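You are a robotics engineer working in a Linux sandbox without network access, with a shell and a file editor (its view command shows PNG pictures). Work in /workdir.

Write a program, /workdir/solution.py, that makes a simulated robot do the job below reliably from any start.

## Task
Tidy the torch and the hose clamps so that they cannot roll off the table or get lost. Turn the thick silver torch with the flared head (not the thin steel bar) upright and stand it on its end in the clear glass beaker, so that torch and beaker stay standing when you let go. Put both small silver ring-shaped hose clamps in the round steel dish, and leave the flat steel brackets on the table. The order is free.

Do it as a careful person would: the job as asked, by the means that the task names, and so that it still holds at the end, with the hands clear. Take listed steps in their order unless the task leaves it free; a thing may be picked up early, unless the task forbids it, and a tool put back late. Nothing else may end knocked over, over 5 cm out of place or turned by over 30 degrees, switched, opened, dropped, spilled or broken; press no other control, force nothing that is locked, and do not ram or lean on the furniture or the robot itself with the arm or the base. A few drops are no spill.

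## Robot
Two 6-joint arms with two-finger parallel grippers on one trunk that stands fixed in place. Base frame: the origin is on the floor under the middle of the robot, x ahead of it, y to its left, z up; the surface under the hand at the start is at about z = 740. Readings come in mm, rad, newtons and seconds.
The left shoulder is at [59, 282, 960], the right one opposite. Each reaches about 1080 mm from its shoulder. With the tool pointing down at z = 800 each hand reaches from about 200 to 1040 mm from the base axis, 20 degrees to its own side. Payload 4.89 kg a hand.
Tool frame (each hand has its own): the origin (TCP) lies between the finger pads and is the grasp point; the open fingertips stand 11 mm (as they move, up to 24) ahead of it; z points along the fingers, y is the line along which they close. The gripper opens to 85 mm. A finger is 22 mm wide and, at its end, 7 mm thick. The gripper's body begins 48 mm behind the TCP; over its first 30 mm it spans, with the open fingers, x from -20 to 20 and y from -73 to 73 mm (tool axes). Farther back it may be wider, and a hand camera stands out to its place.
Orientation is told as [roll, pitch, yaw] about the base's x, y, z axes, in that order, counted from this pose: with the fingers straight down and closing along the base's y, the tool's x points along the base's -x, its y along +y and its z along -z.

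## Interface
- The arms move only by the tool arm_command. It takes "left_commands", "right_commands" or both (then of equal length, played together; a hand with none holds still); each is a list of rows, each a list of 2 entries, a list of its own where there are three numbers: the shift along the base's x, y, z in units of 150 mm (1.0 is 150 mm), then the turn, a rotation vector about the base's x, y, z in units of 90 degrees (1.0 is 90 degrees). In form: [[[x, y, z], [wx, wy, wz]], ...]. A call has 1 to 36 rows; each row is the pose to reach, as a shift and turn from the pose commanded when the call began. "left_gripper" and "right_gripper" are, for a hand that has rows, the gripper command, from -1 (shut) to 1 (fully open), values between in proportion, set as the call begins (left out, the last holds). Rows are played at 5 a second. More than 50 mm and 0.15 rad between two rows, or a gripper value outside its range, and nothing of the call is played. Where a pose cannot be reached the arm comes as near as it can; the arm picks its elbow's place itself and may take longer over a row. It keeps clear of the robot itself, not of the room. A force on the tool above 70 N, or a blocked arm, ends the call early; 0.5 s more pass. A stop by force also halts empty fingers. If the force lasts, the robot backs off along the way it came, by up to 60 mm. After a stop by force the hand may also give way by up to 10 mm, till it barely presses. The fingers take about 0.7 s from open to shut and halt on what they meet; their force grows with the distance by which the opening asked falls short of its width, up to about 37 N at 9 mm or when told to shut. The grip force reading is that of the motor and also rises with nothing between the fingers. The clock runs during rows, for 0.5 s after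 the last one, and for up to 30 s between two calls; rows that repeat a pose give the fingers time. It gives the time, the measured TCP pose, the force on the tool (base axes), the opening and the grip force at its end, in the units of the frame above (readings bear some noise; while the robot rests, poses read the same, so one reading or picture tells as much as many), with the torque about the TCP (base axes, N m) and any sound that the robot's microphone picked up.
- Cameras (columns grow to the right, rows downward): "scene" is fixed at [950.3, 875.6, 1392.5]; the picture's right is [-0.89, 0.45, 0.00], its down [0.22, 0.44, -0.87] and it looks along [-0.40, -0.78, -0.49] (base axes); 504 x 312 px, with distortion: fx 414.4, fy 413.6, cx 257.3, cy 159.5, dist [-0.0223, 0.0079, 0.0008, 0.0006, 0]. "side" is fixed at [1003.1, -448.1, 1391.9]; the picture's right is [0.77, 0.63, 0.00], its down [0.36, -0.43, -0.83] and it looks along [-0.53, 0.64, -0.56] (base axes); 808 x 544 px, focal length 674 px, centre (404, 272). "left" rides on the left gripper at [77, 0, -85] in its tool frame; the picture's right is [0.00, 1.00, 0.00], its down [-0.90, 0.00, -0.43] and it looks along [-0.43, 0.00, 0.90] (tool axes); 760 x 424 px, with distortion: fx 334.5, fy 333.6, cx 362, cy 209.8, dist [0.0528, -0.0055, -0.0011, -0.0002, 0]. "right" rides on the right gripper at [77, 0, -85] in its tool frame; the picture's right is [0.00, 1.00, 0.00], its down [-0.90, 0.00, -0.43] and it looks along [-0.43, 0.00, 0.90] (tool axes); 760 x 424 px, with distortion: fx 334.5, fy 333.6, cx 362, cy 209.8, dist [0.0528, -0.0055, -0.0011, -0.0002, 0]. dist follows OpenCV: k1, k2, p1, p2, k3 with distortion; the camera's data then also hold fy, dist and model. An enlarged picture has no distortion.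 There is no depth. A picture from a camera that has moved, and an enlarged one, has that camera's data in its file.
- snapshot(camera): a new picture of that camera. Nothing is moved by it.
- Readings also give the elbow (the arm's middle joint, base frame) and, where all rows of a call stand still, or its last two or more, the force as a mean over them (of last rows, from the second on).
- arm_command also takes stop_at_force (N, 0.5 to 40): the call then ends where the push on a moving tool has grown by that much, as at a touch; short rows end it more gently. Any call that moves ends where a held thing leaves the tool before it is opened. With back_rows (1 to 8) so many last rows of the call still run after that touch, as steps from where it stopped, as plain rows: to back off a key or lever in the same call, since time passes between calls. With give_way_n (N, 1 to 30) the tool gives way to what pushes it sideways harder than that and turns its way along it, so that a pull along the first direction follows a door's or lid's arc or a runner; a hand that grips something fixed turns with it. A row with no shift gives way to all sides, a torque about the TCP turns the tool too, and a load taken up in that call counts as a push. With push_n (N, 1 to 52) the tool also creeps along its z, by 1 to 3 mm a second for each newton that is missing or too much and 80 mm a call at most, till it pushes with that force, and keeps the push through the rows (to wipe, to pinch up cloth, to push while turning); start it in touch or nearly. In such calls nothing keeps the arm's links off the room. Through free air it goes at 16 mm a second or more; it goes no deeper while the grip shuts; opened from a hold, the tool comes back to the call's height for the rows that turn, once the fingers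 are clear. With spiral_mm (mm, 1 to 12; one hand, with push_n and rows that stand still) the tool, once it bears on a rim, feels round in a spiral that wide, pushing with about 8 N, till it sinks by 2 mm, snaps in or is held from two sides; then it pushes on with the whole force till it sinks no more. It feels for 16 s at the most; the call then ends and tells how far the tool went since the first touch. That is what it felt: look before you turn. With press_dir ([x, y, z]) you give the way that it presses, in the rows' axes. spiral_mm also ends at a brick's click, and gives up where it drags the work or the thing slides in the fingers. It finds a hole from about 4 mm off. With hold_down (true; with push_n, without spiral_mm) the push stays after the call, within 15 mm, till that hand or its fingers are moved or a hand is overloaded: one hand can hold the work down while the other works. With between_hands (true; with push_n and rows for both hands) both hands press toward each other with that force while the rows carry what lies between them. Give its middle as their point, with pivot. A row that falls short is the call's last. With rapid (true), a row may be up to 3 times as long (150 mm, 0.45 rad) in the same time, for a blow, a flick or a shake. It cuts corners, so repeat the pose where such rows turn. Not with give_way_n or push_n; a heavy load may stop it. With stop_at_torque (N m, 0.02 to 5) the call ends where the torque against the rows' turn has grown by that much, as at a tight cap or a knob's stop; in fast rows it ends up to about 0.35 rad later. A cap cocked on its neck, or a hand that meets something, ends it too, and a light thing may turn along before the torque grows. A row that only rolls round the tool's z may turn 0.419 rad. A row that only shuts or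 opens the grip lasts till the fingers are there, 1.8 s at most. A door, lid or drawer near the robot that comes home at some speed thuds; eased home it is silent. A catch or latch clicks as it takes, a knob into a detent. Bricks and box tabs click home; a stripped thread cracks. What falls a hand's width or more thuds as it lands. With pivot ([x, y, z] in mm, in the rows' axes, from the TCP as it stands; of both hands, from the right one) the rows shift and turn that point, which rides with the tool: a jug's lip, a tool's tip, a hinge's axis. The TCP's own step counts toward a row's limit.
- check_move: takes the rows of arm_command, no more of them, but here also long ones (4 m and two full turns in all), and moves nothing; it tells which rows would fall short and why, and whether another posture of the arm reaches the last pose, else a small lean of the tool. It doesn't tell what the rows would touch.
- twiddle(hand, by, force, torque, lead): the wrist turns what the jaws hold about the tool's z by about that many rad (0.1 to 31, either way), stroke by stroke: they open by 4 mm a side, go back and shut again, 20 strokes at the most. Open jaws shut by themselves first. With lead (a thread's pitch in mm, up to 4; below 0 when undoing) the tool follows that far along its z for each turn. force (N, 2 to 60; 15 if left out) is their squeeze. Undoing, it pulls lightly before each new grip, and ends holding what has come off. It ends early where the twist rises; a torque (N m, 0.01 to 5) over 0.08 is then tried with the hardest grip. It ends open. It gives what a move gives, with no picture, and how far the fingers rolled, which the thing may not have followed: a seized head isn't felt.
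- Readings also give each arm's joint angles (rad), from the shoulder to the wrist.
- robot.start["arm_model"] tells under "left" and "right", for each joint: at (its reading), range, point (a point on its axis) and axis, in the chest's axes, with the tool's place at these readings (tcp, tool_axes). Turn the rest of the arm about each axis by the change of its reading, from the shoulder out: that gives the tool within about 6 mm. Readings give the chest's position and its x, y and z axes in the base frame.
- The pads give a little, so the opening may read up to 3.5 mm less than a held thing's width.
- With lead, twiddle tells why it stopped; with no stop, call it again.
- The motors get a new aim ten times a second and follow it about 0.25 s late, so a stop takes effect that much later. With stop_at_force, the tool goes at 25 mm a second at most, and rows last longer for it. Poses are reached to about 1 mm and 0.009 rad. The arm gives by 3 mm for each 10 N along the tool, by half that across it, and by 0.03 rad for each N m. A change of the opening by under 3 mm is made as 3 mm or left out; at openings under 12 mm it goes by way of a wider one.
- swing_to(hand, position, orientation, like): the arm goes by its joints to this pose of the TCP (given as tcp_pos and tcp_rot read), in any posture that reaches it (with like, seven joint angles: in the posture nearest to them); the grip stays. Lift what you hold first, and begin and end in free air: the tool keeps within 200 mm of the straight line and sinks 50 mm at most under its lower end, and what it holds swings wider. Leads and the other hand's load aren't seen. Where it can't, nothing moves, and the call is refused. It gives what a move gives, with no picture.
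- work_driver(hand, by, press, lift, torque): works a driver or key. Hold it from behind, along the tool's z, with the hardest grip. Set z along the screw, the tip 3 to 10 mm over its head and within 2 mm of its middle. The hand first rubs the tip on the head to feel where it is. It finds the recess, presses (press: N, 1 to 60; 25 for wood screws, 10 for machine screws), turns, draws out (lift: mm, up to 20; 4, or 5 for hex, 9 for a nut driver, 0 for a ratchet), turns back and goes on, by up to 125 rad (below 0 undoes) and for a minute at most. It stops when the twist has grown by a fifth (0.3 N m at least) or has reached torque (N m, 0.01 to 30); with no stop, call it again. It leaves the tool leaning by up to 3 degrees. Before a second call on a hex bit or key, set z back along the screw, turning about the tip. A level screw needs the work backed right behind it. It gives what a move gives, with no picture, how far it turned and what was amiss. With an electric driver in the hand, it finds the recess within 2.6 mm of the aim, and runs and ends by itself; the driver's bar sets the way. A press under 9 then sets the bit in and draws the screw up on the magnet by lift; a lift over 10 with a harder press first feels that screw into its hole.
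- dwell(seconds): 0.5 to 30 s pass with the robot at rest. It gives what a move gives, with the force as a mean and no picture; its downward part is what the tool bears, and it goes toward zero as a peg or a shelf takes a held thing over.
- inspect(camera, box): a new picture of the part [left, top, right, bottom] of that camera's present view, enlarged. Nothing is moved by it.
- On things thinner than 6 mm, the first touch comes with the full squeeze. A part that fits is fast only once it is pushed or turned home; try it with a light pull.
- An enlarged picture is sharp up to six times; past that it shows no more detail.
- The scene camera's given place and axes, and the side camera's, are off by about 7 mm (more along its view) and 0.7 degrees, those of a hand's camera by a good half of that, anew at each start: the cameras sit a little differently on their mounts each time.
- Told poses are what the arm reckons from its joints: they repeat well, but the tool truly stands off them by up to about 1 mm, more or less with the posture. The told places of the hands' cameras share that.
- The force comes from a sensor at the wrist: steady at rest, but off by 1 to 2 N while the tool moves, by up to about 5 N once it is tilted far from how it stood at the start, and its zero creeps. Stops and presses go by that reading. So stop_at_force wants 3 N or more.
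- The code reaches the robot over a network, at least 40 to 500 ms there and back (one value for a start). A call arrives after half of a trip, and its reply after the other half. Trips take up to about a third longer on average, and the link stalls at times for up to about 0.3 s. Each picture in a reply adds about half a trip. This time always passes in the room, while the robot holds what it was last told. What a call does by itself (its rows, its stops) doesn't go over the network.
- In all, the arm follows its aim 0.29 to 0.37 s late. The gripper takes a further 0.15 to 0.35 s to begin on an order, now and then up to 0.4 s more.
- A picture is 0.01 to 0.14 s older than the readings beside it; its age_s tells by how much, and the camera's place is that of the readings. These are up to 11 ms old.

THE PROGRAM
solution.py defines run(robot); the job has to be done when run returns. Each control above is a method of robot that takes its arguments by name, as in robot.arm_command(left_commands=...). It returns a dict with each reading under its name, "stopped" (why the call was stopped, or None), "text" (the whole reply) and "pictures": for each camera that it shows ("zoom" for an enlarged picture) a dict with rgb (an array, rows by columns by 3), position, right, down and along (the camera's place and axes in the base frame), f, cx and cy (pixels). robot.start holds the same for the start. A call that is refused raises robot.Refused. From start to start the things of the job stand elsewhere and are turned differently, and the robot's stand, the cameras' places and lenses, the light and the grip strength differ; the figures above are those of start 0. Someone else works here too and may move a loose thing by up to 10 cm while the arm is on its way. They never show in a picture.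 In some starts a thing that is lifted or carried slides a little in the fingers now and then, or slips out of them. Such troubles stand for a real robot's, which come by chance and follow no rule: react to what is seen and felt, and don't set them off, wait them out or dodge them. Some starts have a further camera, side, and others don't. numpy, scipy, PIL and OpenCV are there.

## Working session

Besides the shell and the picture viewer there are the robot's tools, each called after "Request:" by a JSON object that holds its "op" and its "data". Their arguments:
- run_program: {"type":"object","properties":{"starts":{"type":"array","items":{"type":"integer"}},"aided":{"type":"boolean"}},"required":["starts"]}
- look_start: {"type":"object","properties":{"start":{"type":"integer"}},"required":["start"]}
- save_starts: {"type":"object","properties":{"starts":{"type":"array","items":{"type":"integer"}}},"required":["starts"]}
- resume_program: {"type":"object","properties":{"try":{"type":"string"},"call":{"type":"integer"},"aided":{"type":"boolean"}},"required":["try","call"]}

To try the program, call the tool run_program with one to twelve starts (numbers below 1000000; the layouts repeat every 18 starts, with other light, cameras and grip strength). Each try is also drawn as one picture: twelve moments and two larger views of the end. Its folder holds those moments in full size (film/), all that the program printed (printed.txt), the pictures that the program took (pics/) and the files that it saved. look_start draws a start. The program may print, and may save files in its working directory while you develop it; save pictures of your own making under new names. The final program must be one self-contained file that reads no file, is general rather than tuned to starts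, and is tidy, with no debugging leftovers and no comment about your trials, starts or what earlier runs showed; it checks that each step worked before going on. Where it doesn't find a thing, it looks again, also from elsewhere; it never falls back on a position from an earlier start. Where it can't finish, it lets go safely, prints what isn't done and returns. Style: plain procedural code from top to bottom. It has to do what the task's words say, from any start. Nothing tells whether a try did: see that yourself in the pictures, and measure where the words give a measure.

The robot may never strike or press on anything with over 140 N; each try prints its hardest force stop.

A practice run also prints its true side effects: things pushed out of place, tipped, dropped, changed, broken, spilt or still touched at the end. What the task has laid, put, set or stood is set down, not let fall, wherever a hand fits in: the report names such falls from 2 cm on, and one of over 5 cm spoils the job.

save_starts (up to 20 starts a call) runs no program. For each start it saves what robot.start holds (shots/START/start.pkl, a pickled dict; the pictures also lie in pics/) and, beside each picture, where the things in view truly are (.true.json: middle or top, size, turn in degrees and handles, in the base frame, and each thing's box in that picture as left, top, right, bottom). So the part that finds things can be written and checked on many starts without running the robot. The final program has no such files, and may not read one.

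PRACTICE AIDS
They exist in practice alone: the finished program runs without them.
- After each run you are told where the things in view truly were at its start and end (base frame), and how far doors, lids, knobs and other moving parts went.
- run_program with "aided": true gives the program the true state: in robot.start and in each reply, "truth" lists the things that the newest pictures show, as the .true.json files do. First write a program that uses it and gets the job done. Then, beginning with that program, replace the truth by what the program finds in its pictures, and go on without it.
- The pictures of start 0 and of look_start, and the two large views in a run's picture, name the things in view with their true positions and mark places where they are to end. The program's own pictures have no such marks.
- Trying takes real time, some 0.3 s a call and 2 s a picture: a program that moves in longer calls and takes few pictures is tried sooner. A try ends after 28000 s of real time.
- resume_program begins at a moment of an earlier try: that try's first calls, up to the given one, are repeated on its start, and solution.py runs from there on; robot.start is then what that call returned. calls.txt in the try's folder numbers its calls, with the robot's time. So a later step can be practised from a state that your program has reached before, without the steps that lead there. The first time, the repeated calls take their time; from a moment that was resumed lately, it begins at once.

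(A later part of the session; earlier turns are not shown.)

View /workdir/v/left0.png

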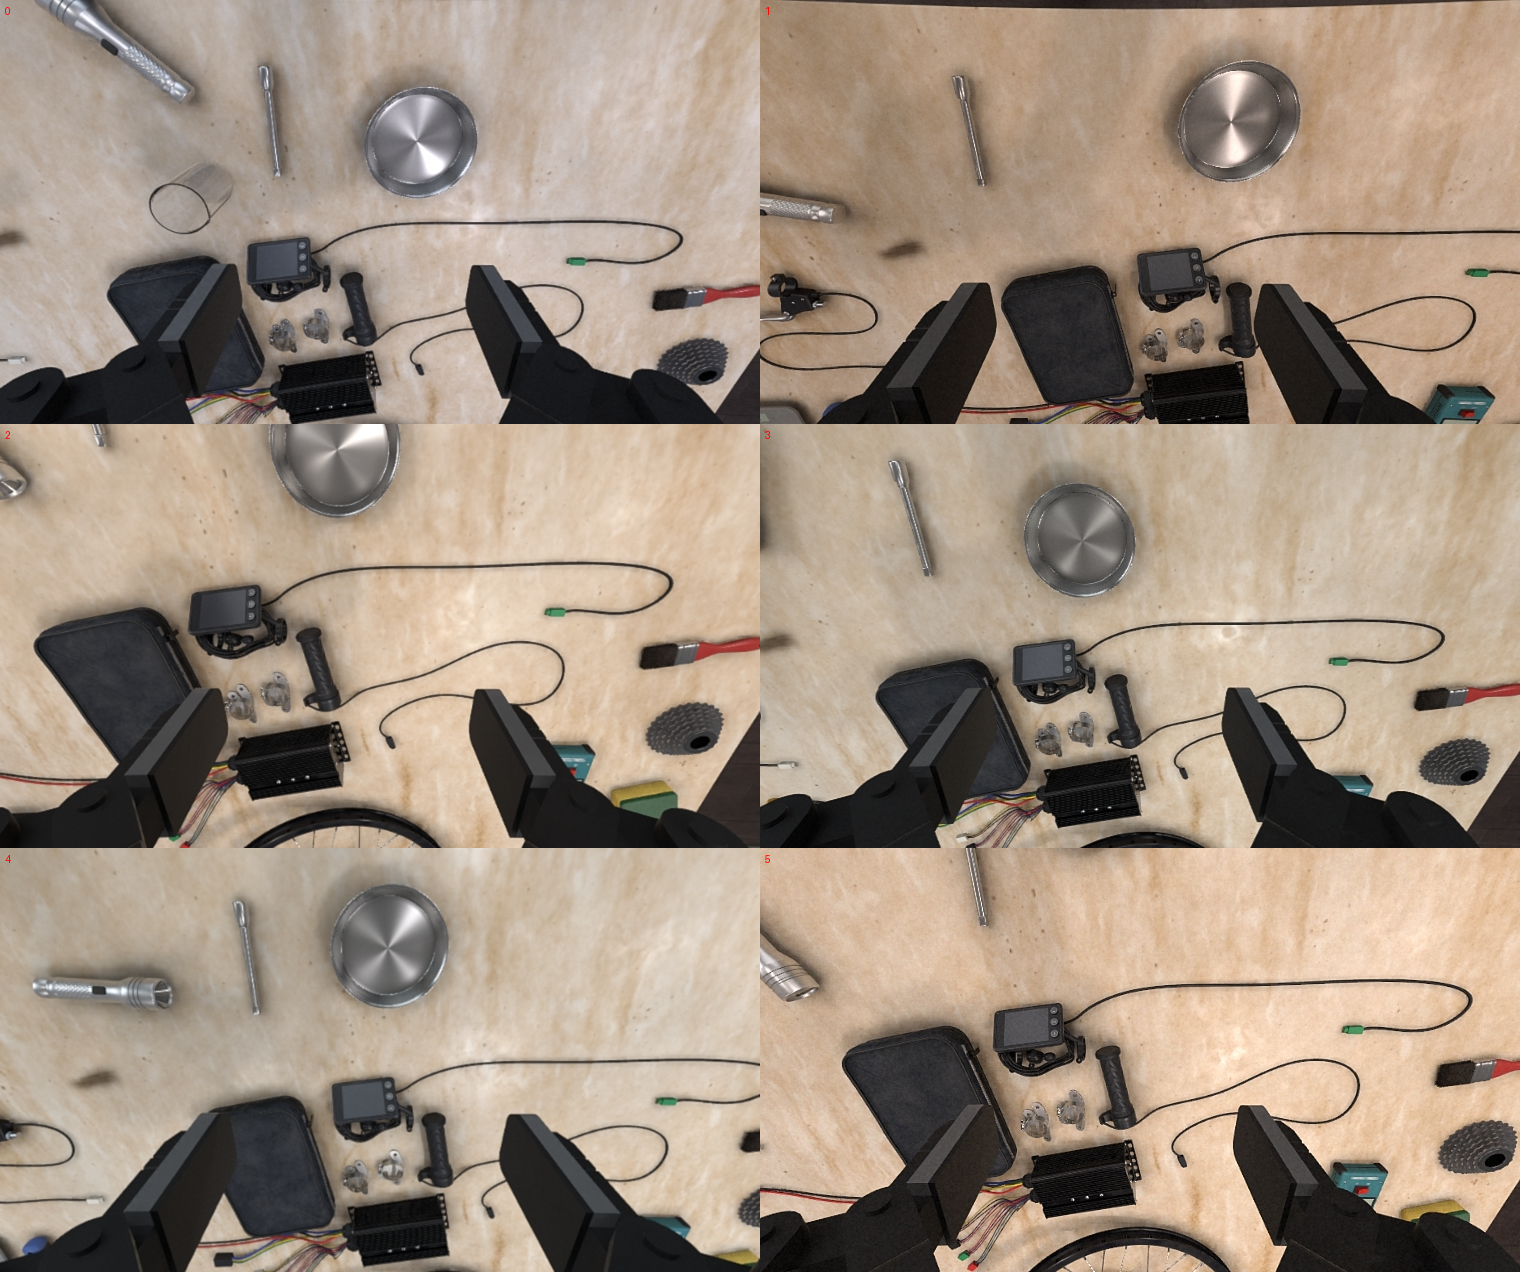

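View /workdir/v/right1.png

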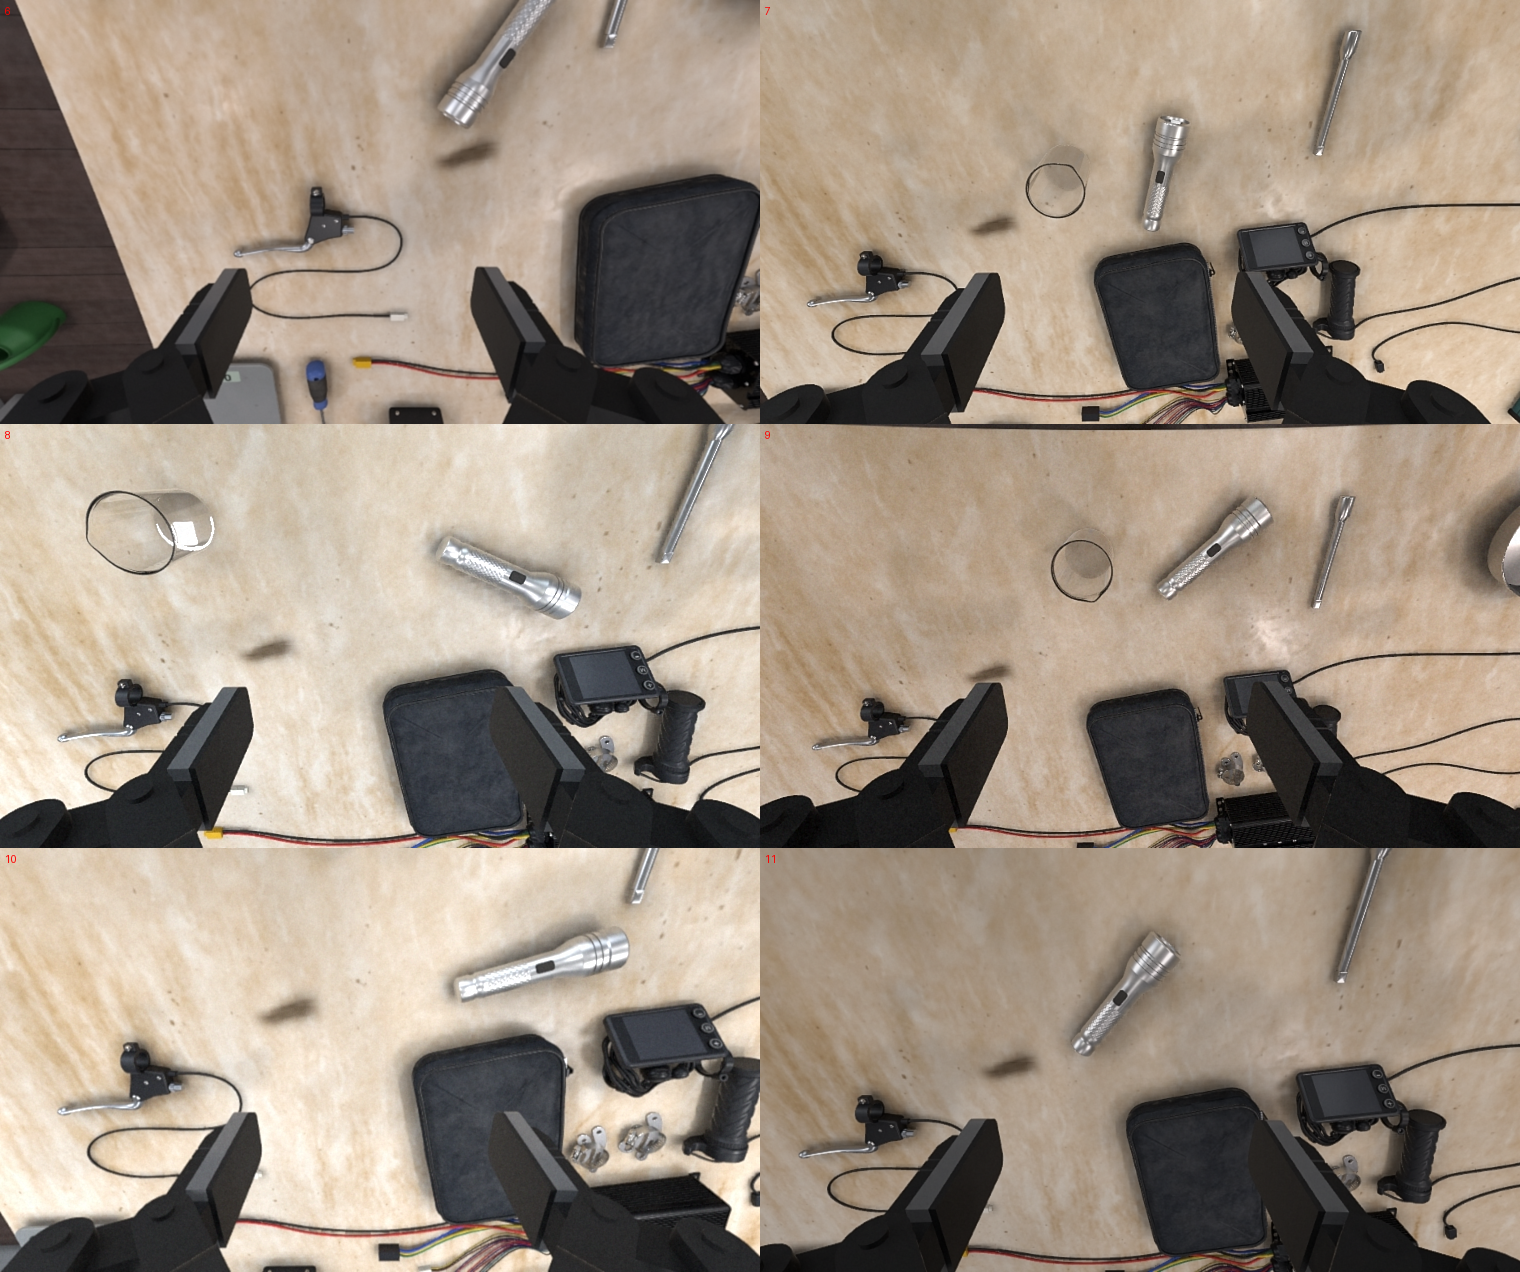

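```bash
cd /workdir; cat > solution.py <<'E'
import numpy as np, pickle
from scipy.spatial.transform import Rotation as Rot
R0=np.diag([-1.,1,-1])
last={}
def pose(h):
    return np.array(last[h+'_tcp_pos'],float), Rot.from_euler('xyz',last[h+'_tcp_rot']).as_matrix()@R0
def move(robot,h,p,R,grip=None,**kw):
    p0,Ra=pose(h); d=np.array(p)-p0; w=Rot.from_matrix(R@Ra.T).as_rotvec()
    n=int(max(np.linalg.norm(d)/40,np.linalg.norm(w)/0.12))+1
    rows=[[list(d*(i+1)/n/150),list(w*(i+1)/n/(np.pi/2))] for i in range(n)]
    a={h+'_commands':rows}
    if grip is not None:a[h+'_gripper']=grip
    r=robot.arm_command(**a,**kw); last.update(r); print(r['text']); print(list(r['pictures']))
    return r
def ori(yaw=0,pitch=0):
    return Rot.from_euler('xyz',[0,pitch,yaw]).as_matrix()@R0
def run(robot):
    last.update(robot.start)
    T=robot.start['truth']; print(T)
    g=lambda n:[np.array(t['centre']) for t in (T['things'] if isinstance(T,dict) else T) if t['name']==n]
    c=np.mean(g('hose clamp'),0)
    move(robot,'left',[c[0]-20,c[1],880],ori())
    r=robot.snapshot(camera='left'); print(r['text'], r.keys())
    r=robot.inspect(camera='left',box=[262,110,462,260]); print(r['text'],{k:(v if k!='rgb' else v.shape) for k,v in r['pictures']['zoom'].items()})
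    move(robot,'left',[c[0]+40,c[1],880],ori(0,0.44))
    r=robot.inspect(camera='left',box=[242,110,482,310]); print(r['text'],{k:(v if k!='rgb' else v.shape) for k,v in r['pictures']['zoom'].items()})
    r=robot.inspect(camera='left',box=[0,0,760,424]); print(r['text'],{k:(v if k!='rgb' else v.shape) for k,v in r['pictures']['zoom'].items()})
    d=g('parts dish')[0]
    move(robot,'left',[d[0]+40,d[1],920],ori(0,0.44))
    r=robot.inspect(camera='left',box=[162,60,562,360])
    t=g('torch')[0]
    move(robot,'right',[t[0]+40,t[1],920],ori(0,0.44))
    r=robot.inspect(camera='right',box=[162,60,562,360])
    b=g('measuring beaker')[0]
    move(robot,'right',[b[0]+40,b[1],920],ori(0,0.44))
    r=robot.inspect(camera='right',box=[162,60,562,360])
    r=robot.inspect(camera='side',box=[600,400,720,510])
    r=robot.check_move(right_commands=[[[0,0,0],[0,1,0]],[[0,0,0],[0,0,1.9]]]); print(r)
E
```

```text
(no output)
```

Request:
{"op": "run_program", "data": {"starts": [0], "aided": true}}

```text
start 0: the program ran to its end; ended at 13 s after 14 calls; force stops 0; side effects: none; picture: runs/002_start0/film.png
truly, at the start (base frame, mm): torch middle [410.0, 0.0, 762.0], turned -134.0 degrees; measuring beaker middle [591.0, 58.0, 787.0], turned -115.0 degrees; hose clamp middle [869.0, 204.0, 750.0], turned -90.0 degrees; parts dish middle [520.0, 365.0, 761.0], turned 143.0 degrees; hose clamp middle [899.0, 139.0, 750.0], turned -90.0 degrees; extension bar middle [500.0, 162.0, 749.0], turned 0.0 degrees; plus key middle [716.0, 196.0, 785.0], slid to -0.0 (shut 0.0, open 2.0); power key middle [703.0, 194.0, 771.0], slid to -0.0 (shut 0.0, open 2.0); minus key middle [690.0, 192.0, 757.0], slid to -0.0 (shut 0.0, open 2.0); display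 lead middle [723.0, 289.0, 752.0]
truly, at the end (base frame, mm): torch middle [410.0, 0.0, 762.0], turned -134.0 degrees; measuring beaker middle [591.0, 58.0, 787.0], turned -115.0 degrees; hose clamp middle [869.0, 204.0, 750.0], turned -90.0 degrees; parts dish middle [520.0, 365.0, 761.0], turned 143.0 degrees; hose clamp middle [899.0, 139.0, 750.0], turned -90.0 degrees; zip slider middle [758.0, 63.0, 765.0], slid to 0.0 (shut 0.0, open 197.0); handlebar display middle [733.0, 169.0, 767.0], turned -90.0 degrees; plus key middle [716.0, 196.0, 785.0], slid to -0.0 (shut 0.0, open 2.0); power key middle [703.0, 194.0, 771.0], slid to -0.0 (shut 0.0, open 2.0); minus key middle [690.0, 192.0, 757.0], slid to -0.0 (shut 0.0, open 2.0); display lead middle [723.0, 289.0, 752.0]; extension bar middle [500.0, 162.0, 749.0], turned 0.0 degrees; case lid middle [868.0, -12.0, 780.0], turned to -0.0 degrees (shut 0.0, open 170.0); zip case middle [868.0, -12.0, 754.0], turned -78.0 degrees; throttle grip middle [805.0, 281.0, 760.0], turned to -0.0 degrees (shut 0.0, open 65.0); left clamp screw middle [863.0, 185.0, 750.0], turned to 0.0 degrees (shut 0.0, open 360.0)
truly, parts that move: plus key slides from 0 (shut) to 2 (open) mm: -0 at the start, -0 to -0 on the way, -0 at the end; power key slides from 0 (shut) to 2 (open) mm: -0 at the start, -0 to -0 on the way, -0 at the end; minus key slides from 0 (shut) to 2 (open) mm: -0 at the start, -0 to -0 on the way, -0 at the end; left clamp screw turns from 0 (shut) to 360 (open) degrees: 0 at the start, 0 to 0 on the way, 0 at the end; left clamp band turns from 0 (shut) to 15 (open) degrees: -0 at the start, -0 to -0 on the way, -0 at the end; right clamp screw turns from 0 (shut) to 360 (open) degrees: -0 at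 the start, -0 to -0 on the way, -0 at the end; right clamp band turns from 0 (shut) to 15 (open) degrees: 0 at the start, 0 to 0 on the way, 0 at the end; throttle grip turns from 0 (shut) to 65 (open) degrees: -0 at the start, -0 to -0 on the way, -0 at the end
ame': 'measuring beaker', 'centre': [591.0, 58.0, 787.0], 'size': [75.0, 71.0, 95.0], 'yaw': -115.0, 'tilt': 0, 'foot_top_z': [740.0, 835.0]}, {'name': 'hose clamp', 'centre': [869.0, 204.0, 750.0], 'size': [49.0, 26.0, 12.0], 'yaw': -90.0, 'tilt': 0, 'foot_top_z': [744.0, 756.0]}, {'name': 'parts dish', 'centre': [520.0, 365.0, 761.0], 'size': [150.0, 146.0, 42.0], 'yaw': 143.0, 'tilt': 0, 'foot_top_z': [740.0, 782.0]}, {'name': 'hose clamp', 'centre': [899.0, 139.0, 750.0], 'size': [49.0, 26.0, 12.0], 'yaw': -90.0, 'tilt': 0, 'foot_top_z': [744.0, 756.0]}, {'name': 'zip slider', 'centre': [758.0, 63.0, 765.0], 'handles': [[757.0, 66.0, 758.0]], 'moves': 'slides', 'axis': [0.98, 0.21, 0.0], 'now': 0.0, 'shut_open': [0.0, 197.0]}, {'name': 'handlebar display', 'centre': [733.0, 169.0, 767.0], 'size': [138.0, 106.0, 55.0], 'yaw': -90.0, 'tilt': 1, 'foot_top_z': [739.0, 796.0]}, {'name': 'plus key', 'centre': [716.0, 196.0, 785.0], 'handles': [[715.0, 196.0, 786.0]], 'moves': 'slides', 'axis': [0.72, 0.1, -0.69], 'now': -0.0, 'shut_open': [0.0, 2.0]}, {'name': 'power key', 'centre': [703.0, 194.0, 771.0], 'handles': [[702.0, 194.0, 772.0]], 'moves': 'slides', 'axis': [0.72, 0.1, -0.69], 'now': -0.0, 'shut_open': [0.0, 2.0]}, {'name': 'minus key', 'centre': [690.0, 192.0, 757.0], 'handles': [[689.0, 192.0, 759.0]], 'moves': 'slides', 'axis': [0.72, 0.1, -0.69], 'now': -0.0, 'shut_open': [0.0, 2.0]}, {'name': 'display lead', 'centre': [723.0, 289.0, 752.0], 'corners': [[771.0, 118.0, 780.0], [708.0, 790.0, 742.0], [673.0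, 792.0, 742.0], [721.0, 117.0, 749.0]], 'top_z': 786.0}, {'name': 'extension bar', 'centre': [500.0, 162.0, 749.0], 'size': [150.0, 18.0, 19.0], 'yaw': 0.0, 'tilt': 0, 'foot_top_z': [740.0, 759.0]}, {'name': 'case lid', 'centre': [868.0, -12.0, 780.0], 'handles': [[849.0, 73.0, 779.0]], 'moves': 'turns', 'axis': [0.98, 0.21, 0.0], 'pivot': [887.0, -101.0, 769.0], 'now': -0.0, 'shut_open': [0.0, 170.0]}, {'name': 'zip case', 'centre': [868.0, -12.0, 754.0], 'size': [179.0, 279.0, 28.0], 'yaw': -78.0, 'tilt': 0, 'foot_top_z': [740.0, 768.0]}, {'name': 'throttle grip', 'centre': [805.0, 281.0, 760.0], 'handles': [[808.0, 282.0, 760.0]], 'moves': 'turns', 'axis': [0.98, 0.21, 0.0], 'pivot': [877.0, 297.0, 761.0], 'now': -0.0, 'shut_open': [0.0, 65.0]}, {'name': 'left clamp screw', 'centre': [863.0, 185.0, 750.0], 'moves': 'turns', 'axis': [0.99, -0.1, -0.01], 'pivot': [874.0, 184.0, 750.0], 'now': 0.0, 'shut_open': [0.0, 360.0]}], 'pictures': {}}
```

```bash
cd /workdir; ls -R runs/002_start0 | head -80; cat runs/002_start0/calls.txt; cut -c1-700 runs/002_start0/printed.txt | head -120
```

```text
runs/002_start0:
calls.txt
film
film.png
pics
printed.txt
solution.py

runs/002_start0/film:
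00_0s.png
01_0s.png
02_0s.png
03_8s.png
04_8s.png
05_8s.png
06_8s.png
07_8s.png
08_8s.png
09_13s.png
10_13s.png
11_13s.png

runs/002_start0/pics:
000_left.json
000_left.png
000_right.json
000_right.png
000_scene.json
000_scene.png
000_side.json
000_side.png
002_left.json
002_left.png
003_zoom.json
003_zoom.png
005_zoom.json
005_zoom.png
006_zoom.json
006_zoom.png
009_zoom.json
009_zoom.png
011_zoom.json
011_zoom.png
013_zoom.json
013_zoom.png
014_zoom.json
014_zoom.png
1 3.1 s arm_command
2 3.2 s snapshot
3 3.4 s inspect
4 4.6 s arm_command
5 4.7 s inspect
6 4.9 s inspect
7 8.0 s arm_command
8 8.1 s inspect
9 10.2 s arm_command
10 10.2 s inspect
11 12.1 s arm_command
12 12.2 s inspect
13 12.3 s inspect
14 12.5 s check_move
[{'name': 'torch', 'centre': [410.0, 0.0, 762.0], 'size': [167.0, 44.0, 44.0], 'yaw': -134.0, 'tilt': 0, 'foot_top_z': [740.0, 784.0], 'handles': [[425.0, 17.0, 758.0]]}, {'name': 'measuring beaker', 'centre': [591.0, 58.0, 787.0], 'size': [75.0, 71.0, 95.0], 'yaw': -115.0, 'tilt': 0, 'foot_top_z': [740.0, 835.0]}, {'name': 'hose clamp', 'centre': [869.0, 204.0, 750.0], 'size': [49.0, 26.0, 12.0], 'yaw': -90.0, 'tilt': 0, 'foot_top_z': [744.0, 756.0]}, {'name': 'parts dish', 'centre': [520.0, 365.0, 761.0], 'size': [150.0, 146.0, 42.0], 'yaw': 143.0, 'tilt': 0, 'foot_top_z': [740.0, 782.0]}, {'name': 'hose clamp', 'centre': [899.0, 139.0, 750.0], 'size': [49.0, 26.0, 12.0], 'yaw': -90.0, 'ti
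t: 3.1
left_tcp_pos: [863.6, 171.2, 880.3]
left_tcp_rot: [0.0, 0.0, 0.0]
left_wrist_force: [-0.2, 0.9, 0.5]
left_torque: [-0.15, -0.03, 0.0]
left_opening: 85.3
left_grasp_force: 0.1
left_joint angles: [0.14, 0.956, 0.0, 0.827, 1.784, 1.571, 0.141]
left_elbow: [403.1, 363.7, 1204.8]
right_tcp_pos: [472.7, -37.2, 1151.3]
right_tcp_rot: [0.0, 0.0, 0.0]
right_wrist_force: [-0.4, -0.3, 0.3]
right_torque: [0.04, -0.08, 0.02]
right_opening: 85.3
right_grasp_force: 0.0
right_joint angles: [0.508, 0.131, 0.0, 1.41, 1.539, 1.571, 0.508]
right_elbow: [104.9, -387.0, 1381.1]
left joints allow a turn about the tool's z of: [3.142, -2.793]
chest position: [0.0, -0.2, 959.9]
chest axes: [[1.0, -0.0001, 0.0], [0.0001, 1.0, 0.0001], [0.0, -0.0001, 1.0]]
[]
taken dict_keys(['stopped', 'text', 'taken', 'truth', 'pictures'])
2.81 times; it has an f, cx and cy of its own {'position': array([786.5, 170.4, 964.4]), 'right': array([-3.0e-04,  1.0e+00, -1.8e-03]), 'down': array([0.9023, 0.001 , 0.4313]), 'along': array([ 0.4313, -0.0014, -0.9023]), 'f': 941.2, 'cx': 379.9, 'cy': 279.9, 'age_s': 0.102, 'rgb': (422, 760, 3)}
t: 4.6
left_tcp_pos: [889.7, 171.6, 879.8]
left_tcp_rot: [-0.004, 0.175, 0.0]
left_wrist_force: [-0.7, 0.8, 0.5]
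left_torque: [-0.11, -0.12, 0.02]
left_opening: 85.3
left_grasp_force: 0.0
left_joint angles: [0.129, 1.321, 0.0, 0.07, 1.218, 1.546, 0.126]
left_elbow: [467.0, 360.1, 1065.1]
left hand out of reach, approached as far as the arm can: row 2 (row 2: joint 3 at its end (1 is at the shoulder); short by 6.0 mm and 0.035 rad)
right_tcp_pos: [472.9, -37.1, 1151.2]
right_tcp_rot: [0.0, 0.0, 0.0]
right_wrist_force: [0.2, -0.2, 0.4]
right_torque: [0.03, 0.0, 0.01]
right_opening: 85.3
right_grasp_force: 0.0
right_joint angles: [0.508, 0.131, 0.0, 1.41, 1.539, 1.571, 0.508]
right_elbow: [104.9, -387.0, 1381.1]
left joints allow a turn about the tool's z of: [3.142, -2.793]
chest position: [0.2, -0.1, 959.9]
chest axes: [[1.0, 0.0, -0.0002], [0.0, 1.0, 0.0], [0.0002, 0.0, 1.0]]
[]
2.11 times; it has an f, cx and cy of its own {'position': array([828.4, 171.9, 976.5]), 'right': array([-0.    ,  1.    , -0.0041]), 'down': array([0.9642, 0.0011, 0.2653]), 'along': array([ 0.2653, -0.0039, -0.9642]), 'f': 706.3, 'cx': 379.9, 'cy': 209.9, 'age_s': 0.109, 'rgb': (422, 760, 3)}
1.01 times; it has an f, cx and cy of its own {'position': array([828.1, 171.6, 977. ]), 'right': array([ 2.0e-04,  1.0e+00, -4.2e-03]), 'down': array([0.9643, 0.001 , 0.2648]), 'along': array([ 0.2648, -0.004 , -0.9643]), 'f': 338.2, 'cx': 371.2, 'cy': 208.1, 'age_s': 0.102, 'rgb': (422, 760, 3)}
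t: 8.0
left_tcp_pos: [558.5, 365.4, 920.5]
left_tcp_rot: [0.002, 0.441, -0.005]
left_wrist_force: [-0.1, 0.4, 0.2]
left_torque: [-0.07, 0.0, 0.0]
left_opening: 85.3
left_grasp_force: 0.0
left_joint angles: [-0.131, 0.358, 0.0, 1.681, 1.6, 1.63, -0.124]
left_elbow: [208.1, 432.9, 1358.0]
right_tcp_pos: [472.6, -36.7, 1151.2]
right_tcp_rot: [0.0, 0.0, 0.0]
right_wrist_force: [0.1, -0.2, -0.2]
right_torque: [0.03, 0.0, 0.0]
right_opening: 85.3
right_grasp_force: 0.1
right_joint angles: [0.508, 0.131, 0.0, 1.41, 1.539, 1.571, 0.508]
right_elbow: [104.9, -387.0, 1381.1]
left joints allow a turn about the tool's z of: [2.793, -3.142]
chest position: [-0.1, -0.1, 959.9]
chest axes: [[1.0, 0.0001, 0.0], [-0.0001, 1.0, 0.0], [0.0, 0.0, 1.0]]
[]
t: 10.2
left_tcp_pos: [558.6, 365.3, 920.5]
left_tcp_rot: [0.003, 0.441, -0.005]
left_wrist_force: [0.1, 0.5, 0.5]
left_torque: [-0.06, 0.0, -0.01]
left_opening: 85.3
left_grasp_force: 0.0
left_joint angles: [-0.131, 0.358, 0.0, 1.679, 1.6, 1.632, -0.122]
left_elbow: [209.0, 433.0, 1358.0]
right_tcp_pos: [450.0, -0.5, 920.3]
right_tcp_rot: [0.0, 0.441, 0.003]
right_wrist_force: [-0.5, 0.4, 0.3]
right_torque: [-0.01, -0.14, 0.02]
right_opening: 85.3
right_grasp_force: 0.1
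right_joint angles: [0.497, 0.452, 0.0, 1.553, 1.611, 1.367, 0.452]
right_elbow: [220.0, -325.1, 1341.9]
right joints allow a turn about the tool's z of: [2.618, -3.491]
chest position: [0.1, -0.1, 959.9]
chest axes: [[1.0, 0.0, -0.0001], [0.0, 1.0, 0.0], [0.0001, 0.0, 1.0]]
[]
t: 12.1
left_tcp_pos: [558.7, 365.3, 920.5]
left_tcp_rot: [0.003, 0.441, -0.005]
left_wrist_force: [-0.1, 1.0, 0.3]
left_torque: [-0.12, 0.0, 0.02]
left_opening: 85.3
left_grasp_force: 0.0
left_joint angles: [-0.131, 0.358, 0.0, 1.679, 1.6, 1.632, -0.122]
left_elbow: [209.0, 433.0, 1358.0]
right_tcp_pos: [630.6, 57.7, 919.8]
right_tcp_rot: [0.0, 0.441, -0.005]
right_wrist_force: [-1.6, 0.3, -0.9]
right_torque: [-0.01, -0.19, 0.0]
right_opening: 85.3
right_grasp_force: 0.0
right_joint angles: [0.454, 0.902, 0.0, 0.784, 1.286, 1.382, 0.419]
right_elbow: [357.0, -268.0, 1223.0]
right joints allow a turn about the tool's z of: [2.618, -3.491]
chest position: [0.0, -0.0, 959.9]
chest axes: [[1.0, 0.0001, 0.0], [-0.0001, 1.0, -0.0001], [0.0, 0.0001, 1.0]]
[]
{'stopped': None, 'text': 'right hand would fall short: row 1, 2 (row 1: joint 3 at its end (1 is at the shoulder); short by 2.0 mm and 1.239 rad; another posture of the arm reaches the last pose)', 'right hand would fall short': 'row 1, 2 (row 1: joint 3 at its end (1 is at the shoulder); short by 2.0 mm and 1.239 rad; another posture of the arm reaches the last pose)', 'truth': [{'name': 'torch', 'centre': [410.0, 0.0, 762.0], 'size': [167.0, 44.0, 44.0], 'yaw': -134.0, 'tilt': 0, 'foot_top_z': [740.0, 784.0], 'handles': [[425.0, 17.0, 758.0]]}, {'name': 'measuring beaker', 'centre': [591.0, 58.0, 787.0], 'size': [75.0, 71.0, 95.0], 'yaw': -115.0, 'tilt': 0, 'foot_top_z': [740.0, 835.0]}, 
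```

View /workdir/runs/002_start0/pics/005_zoom.png

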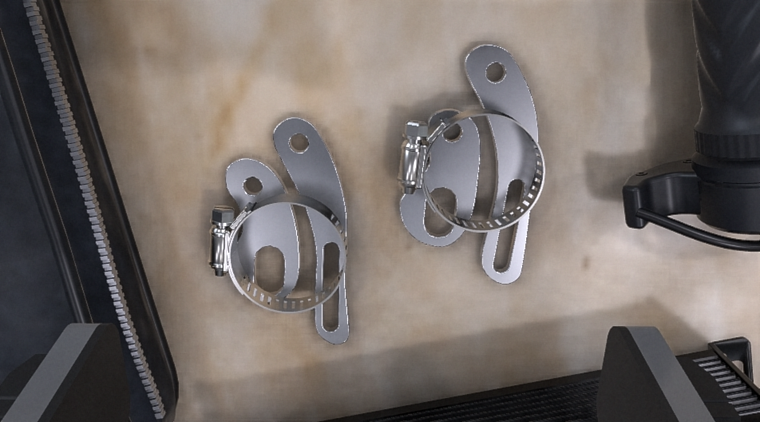

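View /workdir/runs/002_start0/pics/002_left.png

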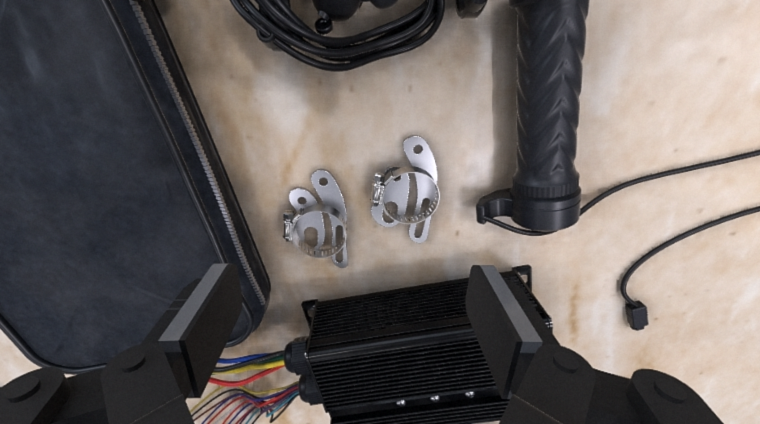

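View /workdir/runs/002_start0/pics/011_zoom.png

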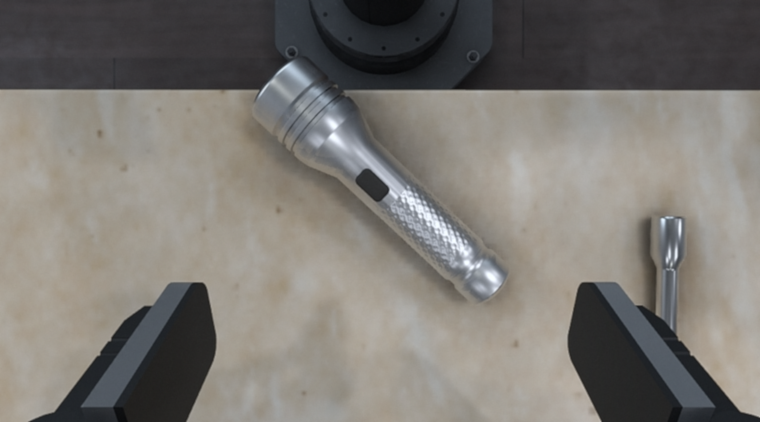

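View /workdir/runs/002_start0/pics/013_zoom.png

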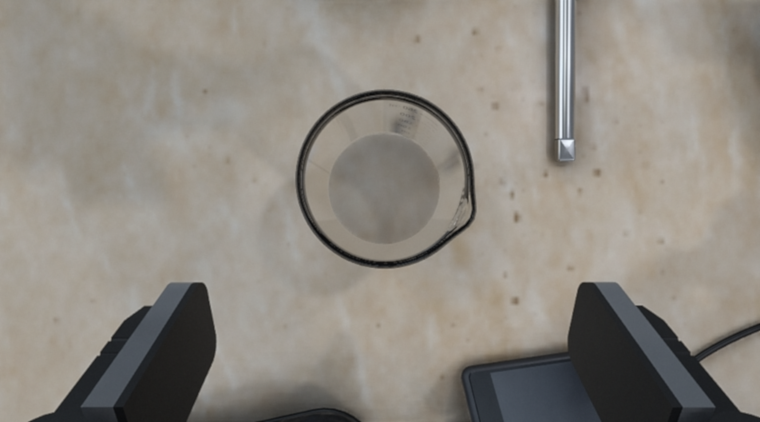

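View /workdir/runs/002_start0/pics/014_zoom.png

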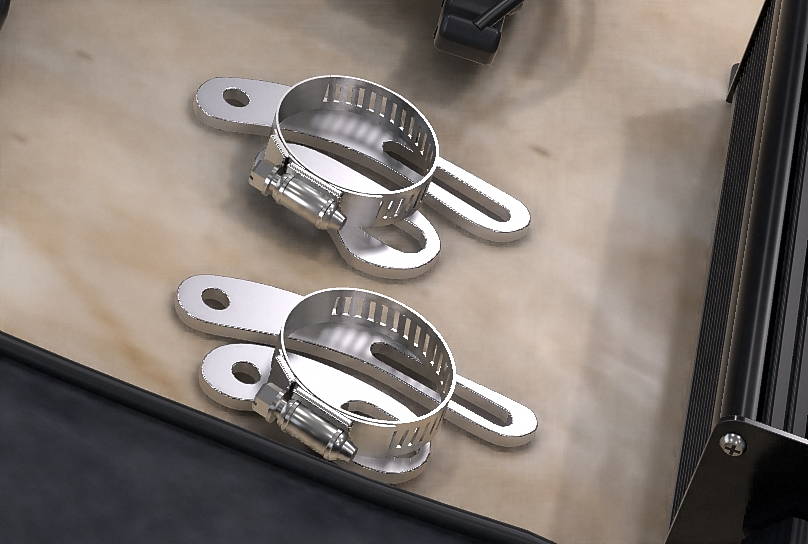

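View /workdir/runs/002_start0/film.png

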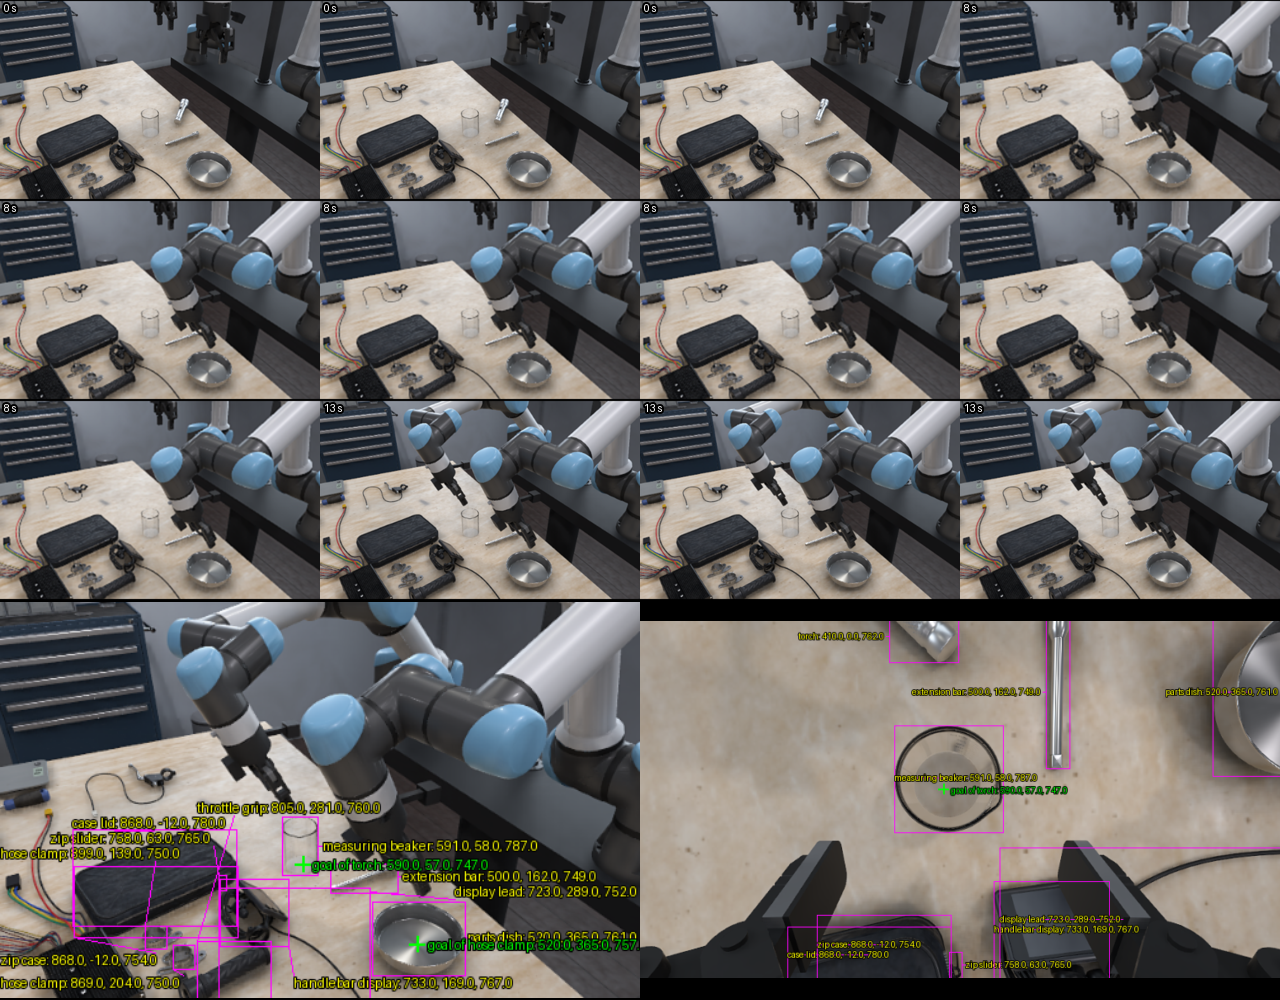

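```bash
cd /workdir; cat > kin_test.py <<'E'
import pickle,numpy as np
from scipy.spatial.transform import Rotation as Rot
np.set_printoptions(precision=3,suppress=True,linewidth=150)
for s in (0,5):
  st=pickle.load(open(f'shots/{s}/start.pkl','rb'))
  for h in ('left','right'):
    m=st['arm_model'][h]
    P=np.array(m['point']);A=np.array(m['axis']);q0=np.array(m['at'])
    # zero config
    R=np.eye(3);t=np.zeros(3);Pz=[];Az=[]
    for i in range(7):
        p=R@P[i]+t;a=R@A[i];Pz.append(p);Az.append(a)
        r=Rot.from_rotvec(a*(-q0[i])).as_matrix()
        R=r@R;t=r@(t-p)+p
    print(h);print(np.c_[Pz,Az]);print(R@m['tcp']+t);print(R@np.array(m['tool_axes']), R@np.array(m['tool_axes']).T)
E
python3 kin_test.py
python3 -c "
import pickle,numpy as np
from PIL import Image,ImageDraw
im=Image.new('RGB',(504*3,312*3))
for i,s in enumerate([1,3,4,6,7,10,12,15,16]):
    st=pickle.load(open(f'shots/{s}/start.pkl','rb'))
    a=Image.fromarray(st['pictures']['scene']['rgb']).resize((504,312));ImageDraw.Draw(a).text((5,5),str(s),fill=(255,0,0))
    im.paste(a,((i%3)*504,(i//3)*312))
im.save('v/scenes.png')
for s in range(18):
    st=pickle.load(open(f'shots/{s}/start.pkl','rb'))
    print(s,[(c,p['rgb'].shape[:2],p['f'],p['cx'],p['cy']) for c,p in st['pictures'].items()],st['pictures']['scene']['position'],st['pictures']['side']['position'])
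"
```

```text
left
[[ 60.    420.      0.      0.      0.     -1.   ]
 [ 60.03  281.999   0.      0.      1.      0.   ]
 [ 60.03  281.999  -0.      0.      0.      0.   ]
 [ 60.023 413.033 425.042   0.      1.     -0.   ]
 [ 60.026 413.062 816.995  -0.     -1.      0.   ]
 [ 60.114 286.061 816.995   1.     -0.      0.   ]
 [160.089 186.035 817.081   0.      1.     -0.   ]]
[160.069  43.935 817.033]
[[-1.    -0.    -0.004]
 [ 0.004 -0.    -1.   ]
 [ 0.    -1.     0.   ]] [[-1. -0. -0.]
 [ 0. -0. -1.]
 [ 0. -1.  0.]]
right
[[  60.    -420.       0.       0.       0.       1.   ]
 [  59.998 -281.99     0.      -0.       1.       0.   ]
 [  59.998 -281.99     0.       0.       0.       0.   ]
 [  59.955 -412.995  425.01    -0.       1.      -0.   ]
 [  60.019 -413.011  817.02     0.      -1.      -0.   ]
 [  60.069 -286.015  817.02    -1.      -0.      -0.   ]
 [ 160.041 -186.071  817.062   -0.       1.       0.   ]]
[160.002 -43.971 817.02 ]
[[-1.    -0.     0.001]
 [ 0.001 -0.     1.   ]
 [-0.     1.     0.   ]] [[-1. -0. -0.]
 [-0. -0.  1.]
 [-0.  1.  0.]]
left
[[ 60.    420.      0.      0.      0.     -1.   ]
 [ 59.984 282.05    0.      0.      1.      0.   ]
 [ 59.984 282.05    0.      0.      0.      0.   ]
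 [ 60.03  413.013 425.002   0.      1.     -0.   ]
 [ 60.059 413.013 816.977  -0.     -1.     -0.   ]
 [ 60.031 285.967 816.977   1.     -0.      0.   ]
 [160.081 185.958 816.944   0.      1.     -0.   ]]
[160.066  43.958 816.942]
[[-1.  0. -0.]
 [ 0. -0. -1.]
 [-0. -1.  0.]] [[-1.  0. -0.]
 [ 0. -0. -1.]
 [-0. -1.  0.]]
right
[[  60.    -420.       0.       0.       0.       1.   ]
 [  59.971 -282.       0.       0.       1.       0.   ]
 [  59.971 -282.      -0.       0.       0.       0.   ]
 [  59.962 -413.021  425.005    0.       1.       0.   ]
 [  59.972 -412.941  817.02    -0.      -1.      -0.   ]
 [  60.037 -285.957  817.02    -1.       0.      -0.   ]
 [ 159.958 -186.062  816.998    0.       1.      -0.   ]]
[160.04  -43.962 816.967]
[[-1. -0. -0.]
 [-0.  0.  1.]
 [-0.  1. -0.]] [[-1. -0.  0.]
 [ 0.  0.  1.]
 [-0.  1. -0.]]
0 [('scene', (312, 504), 414.4, 257.3, 159.5), ('right', (424, 760), 334.5, 362.0, 209.8), ('left', (424, 760), 334.5, 362.0, 209.8), ('side', (544, 808), 674.4, 404.0, 272.0)] [ 950.3  875.6 1392.5] [1003.1 -448.1 1391.9]
1 [('scene', (312, 504), 312.5, 257.3, 159.5), ('right', (424, 760), 334.5, 362.0, 209.8), ('left', (424, 760), 334.5, 362.0, 209.8), ('side', (544, 808), 471.3, 404.0, 272.0)] [ 930.5 -649.2 1754.9] [1047.7  186.4 1754.8]
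2 [('scene', (312, 504), 397.1, 257.3, 159.5), ('right', (424, 760), 334.5, 362.0, 209.8), ('left', (424, 760), 334.5, 362.0, 209.8), ('side', (544, 808), 725.3, 404.0, 272.0)] [1075.4 -444.3 1574.6] [1258.8  814.5 1824.8]
3 [('scene', (312, 504), 283.8, 257.3, 159.5), ('right', (424, 760), 334.5, 362.0, 209.8), ('left', (424, 760), 334.5, 362.0, 209.8), ('side', (544, 808), 747.3, 404.0, 272.0)] [ 753.7  609.4 1583. ] [1354.2 -227.2 1865.2]
4 [('scene', (312, 504), 356.2, 257.3, 159.5), ('right', (424, 760), 334.5, 362.0, 209.8), ('left', (424, 760), 334.5, 362.0, 209.8), ('side', (544, 808), 444.4, 404.0, 272.0)] [1136.9 -651.6 1610.4] [1080.3  419.1 1609.7]
5 [('scene', (312, 504), 290.0, 257.3, 159.5), ('right', (424, 760), 334.5, 362.0, 209.8), ('left', (424, 760), 334.5, 362.0, 209.8), ('side', (544, 808), 544.7, 404.0, 272.0)] [1173.5  237.2 1567.9] [ 347.7  824.8 1410.9]
6 [('scene', (312, 504), 352.4, 257.3, 159.5), ('right', (424, 760), 334.5, 362.0, 209.8), ('left', (424, 760), 334.5, 362.0, 209.8), ('side', (544, 808), 747.3, 404.0, 272.0)] [1332.  -499.8 1578.1] [1613.1  241.3 1786. ]
7 [('scene', (312, 504), 327.7, 257.3, 159.5), ('right', (424, 760), 334.5, 362.0, 209.8), ('left', (424, 760), 334.5, 362.0, 209.8), ('side', (544, 808), 604.9, 404.0, 272.0)] [ 880.7  947.3 1598.6] [ 767.8 -388.2 1608.2]
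8 [('scene', (312, 504), 337.6, 257.3, 159.5), ('right', (424, 760), 334.5, 362.0, 209.8), ('left', (424, 760), 334.5, 362.0, 209.8), ('side', (544, 808), 665.9, 404.0, 272.0)] [ 971.   799.1 1636.2] [1080.4 -488.7 1635.9]
9 [('scene', (312, 504), 414.4, 257.3, 159.5), ('right', (424, 760), 334.5, 362.0, 209.8), ('left', (424, 760), 334.5, 362.0, 209.8), ('side', (544, 808), 635.8, 404.0, 272.0)] [1161.5  745.7 1993.6] [1136.8 -407.4 1435.2]
10 [('scene', (312, 504), 414.4, 257.3, 159.5), ('right', (424, 760), 334.5, 362.0, 209.8), ('left', (424, 760), 334.5, 362.0, 209.8), ('side', (544, 808), 618.3, 404.0, 272.0)] [1617.3 -179.1 1657.4] [ 206.4  879.8 1469.1]
11 [('scene', (312, 504), 414.4, 257.3, 159.5), ('right', (424, 760), 334.5, 362.0, 209.8), ('left', (424, 760), 334.5, 362.0, 209.8), ('side', (544, 808), 550.0, 404.0, 272.0)] [1274.4 -746.9 1705.7] [ 882.2  820.1 1738.4]
12 [('scene', (312, 504), 280.6, 257.3, 159.5), ('right', (424, 760), 334.5, 362.0, 209.8), ('left', (424, 760), 334.5, 362.0, 209.8), ('side', (544, 808), 664.1, 404.0, 272.0)] [1265.3  326.5 1481.5] [1414.3 -273.6 1481.9]
13 [('scene', (312, 504), 297.1, 257.3, 159.5), ('right', (424, 760), 334.5, 362.0, 209.8), ('left', (424, 760), 334.5, 362.0, 209.8), ('side', (544, 808), 747.3, 404.0, 272.0)] [ 787.5  684.9 1726.5] [1544.2 -857.4 2007.9]
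14 [('scene', (312, 504), 354.0, 257.3, 159.5), ('right', (424, 760), 334.5, 362.0, 209.8), ('left', (424, 760), 334.5, 362.0, 209.8), ('side', (544, 808), 678.6, 404.0, 272.0)] [ 327.2  855.8 1435.5] [1350.7  -79.8 1407.7]
15 [('scene', (312, 504), 386.9, 257.3, 159.5), ('right', (424, 760), 334.5, 362.0, 209.8), ('left', (424, 760), 334.5, 362.0, 209.8), ('side', (544, 808), 747.3, 404.0, 272.0)] [1106.8 -428.6 1586.4] [1439.4  167.2 1819.3]
16 [('scene', (312, 504), 299.4, 257.3, 159.5), ('right', (424, 760), 334.5, 362.0, 209.8), ('left', (424, 760), 334.5, 362.0, 209.8), ('side', (544, 808), 652.7, 404.0, 272.0)] [ 960.1  657.  1576.6] [1013.1 -336.9 1609.8]
17 [('scene', (312, 504), 346.7, 257.3, 159.5), ('right', (424, 760), 334.5, 362.0, 209.8), ('left', (424, 760), 334.5, 362.0, 209.8), ('side', (544, 808), 575.0, 404.0, 272.0)] [1033.9 -235.1 1689.1] [1138.1  494.1 1549.5]
```

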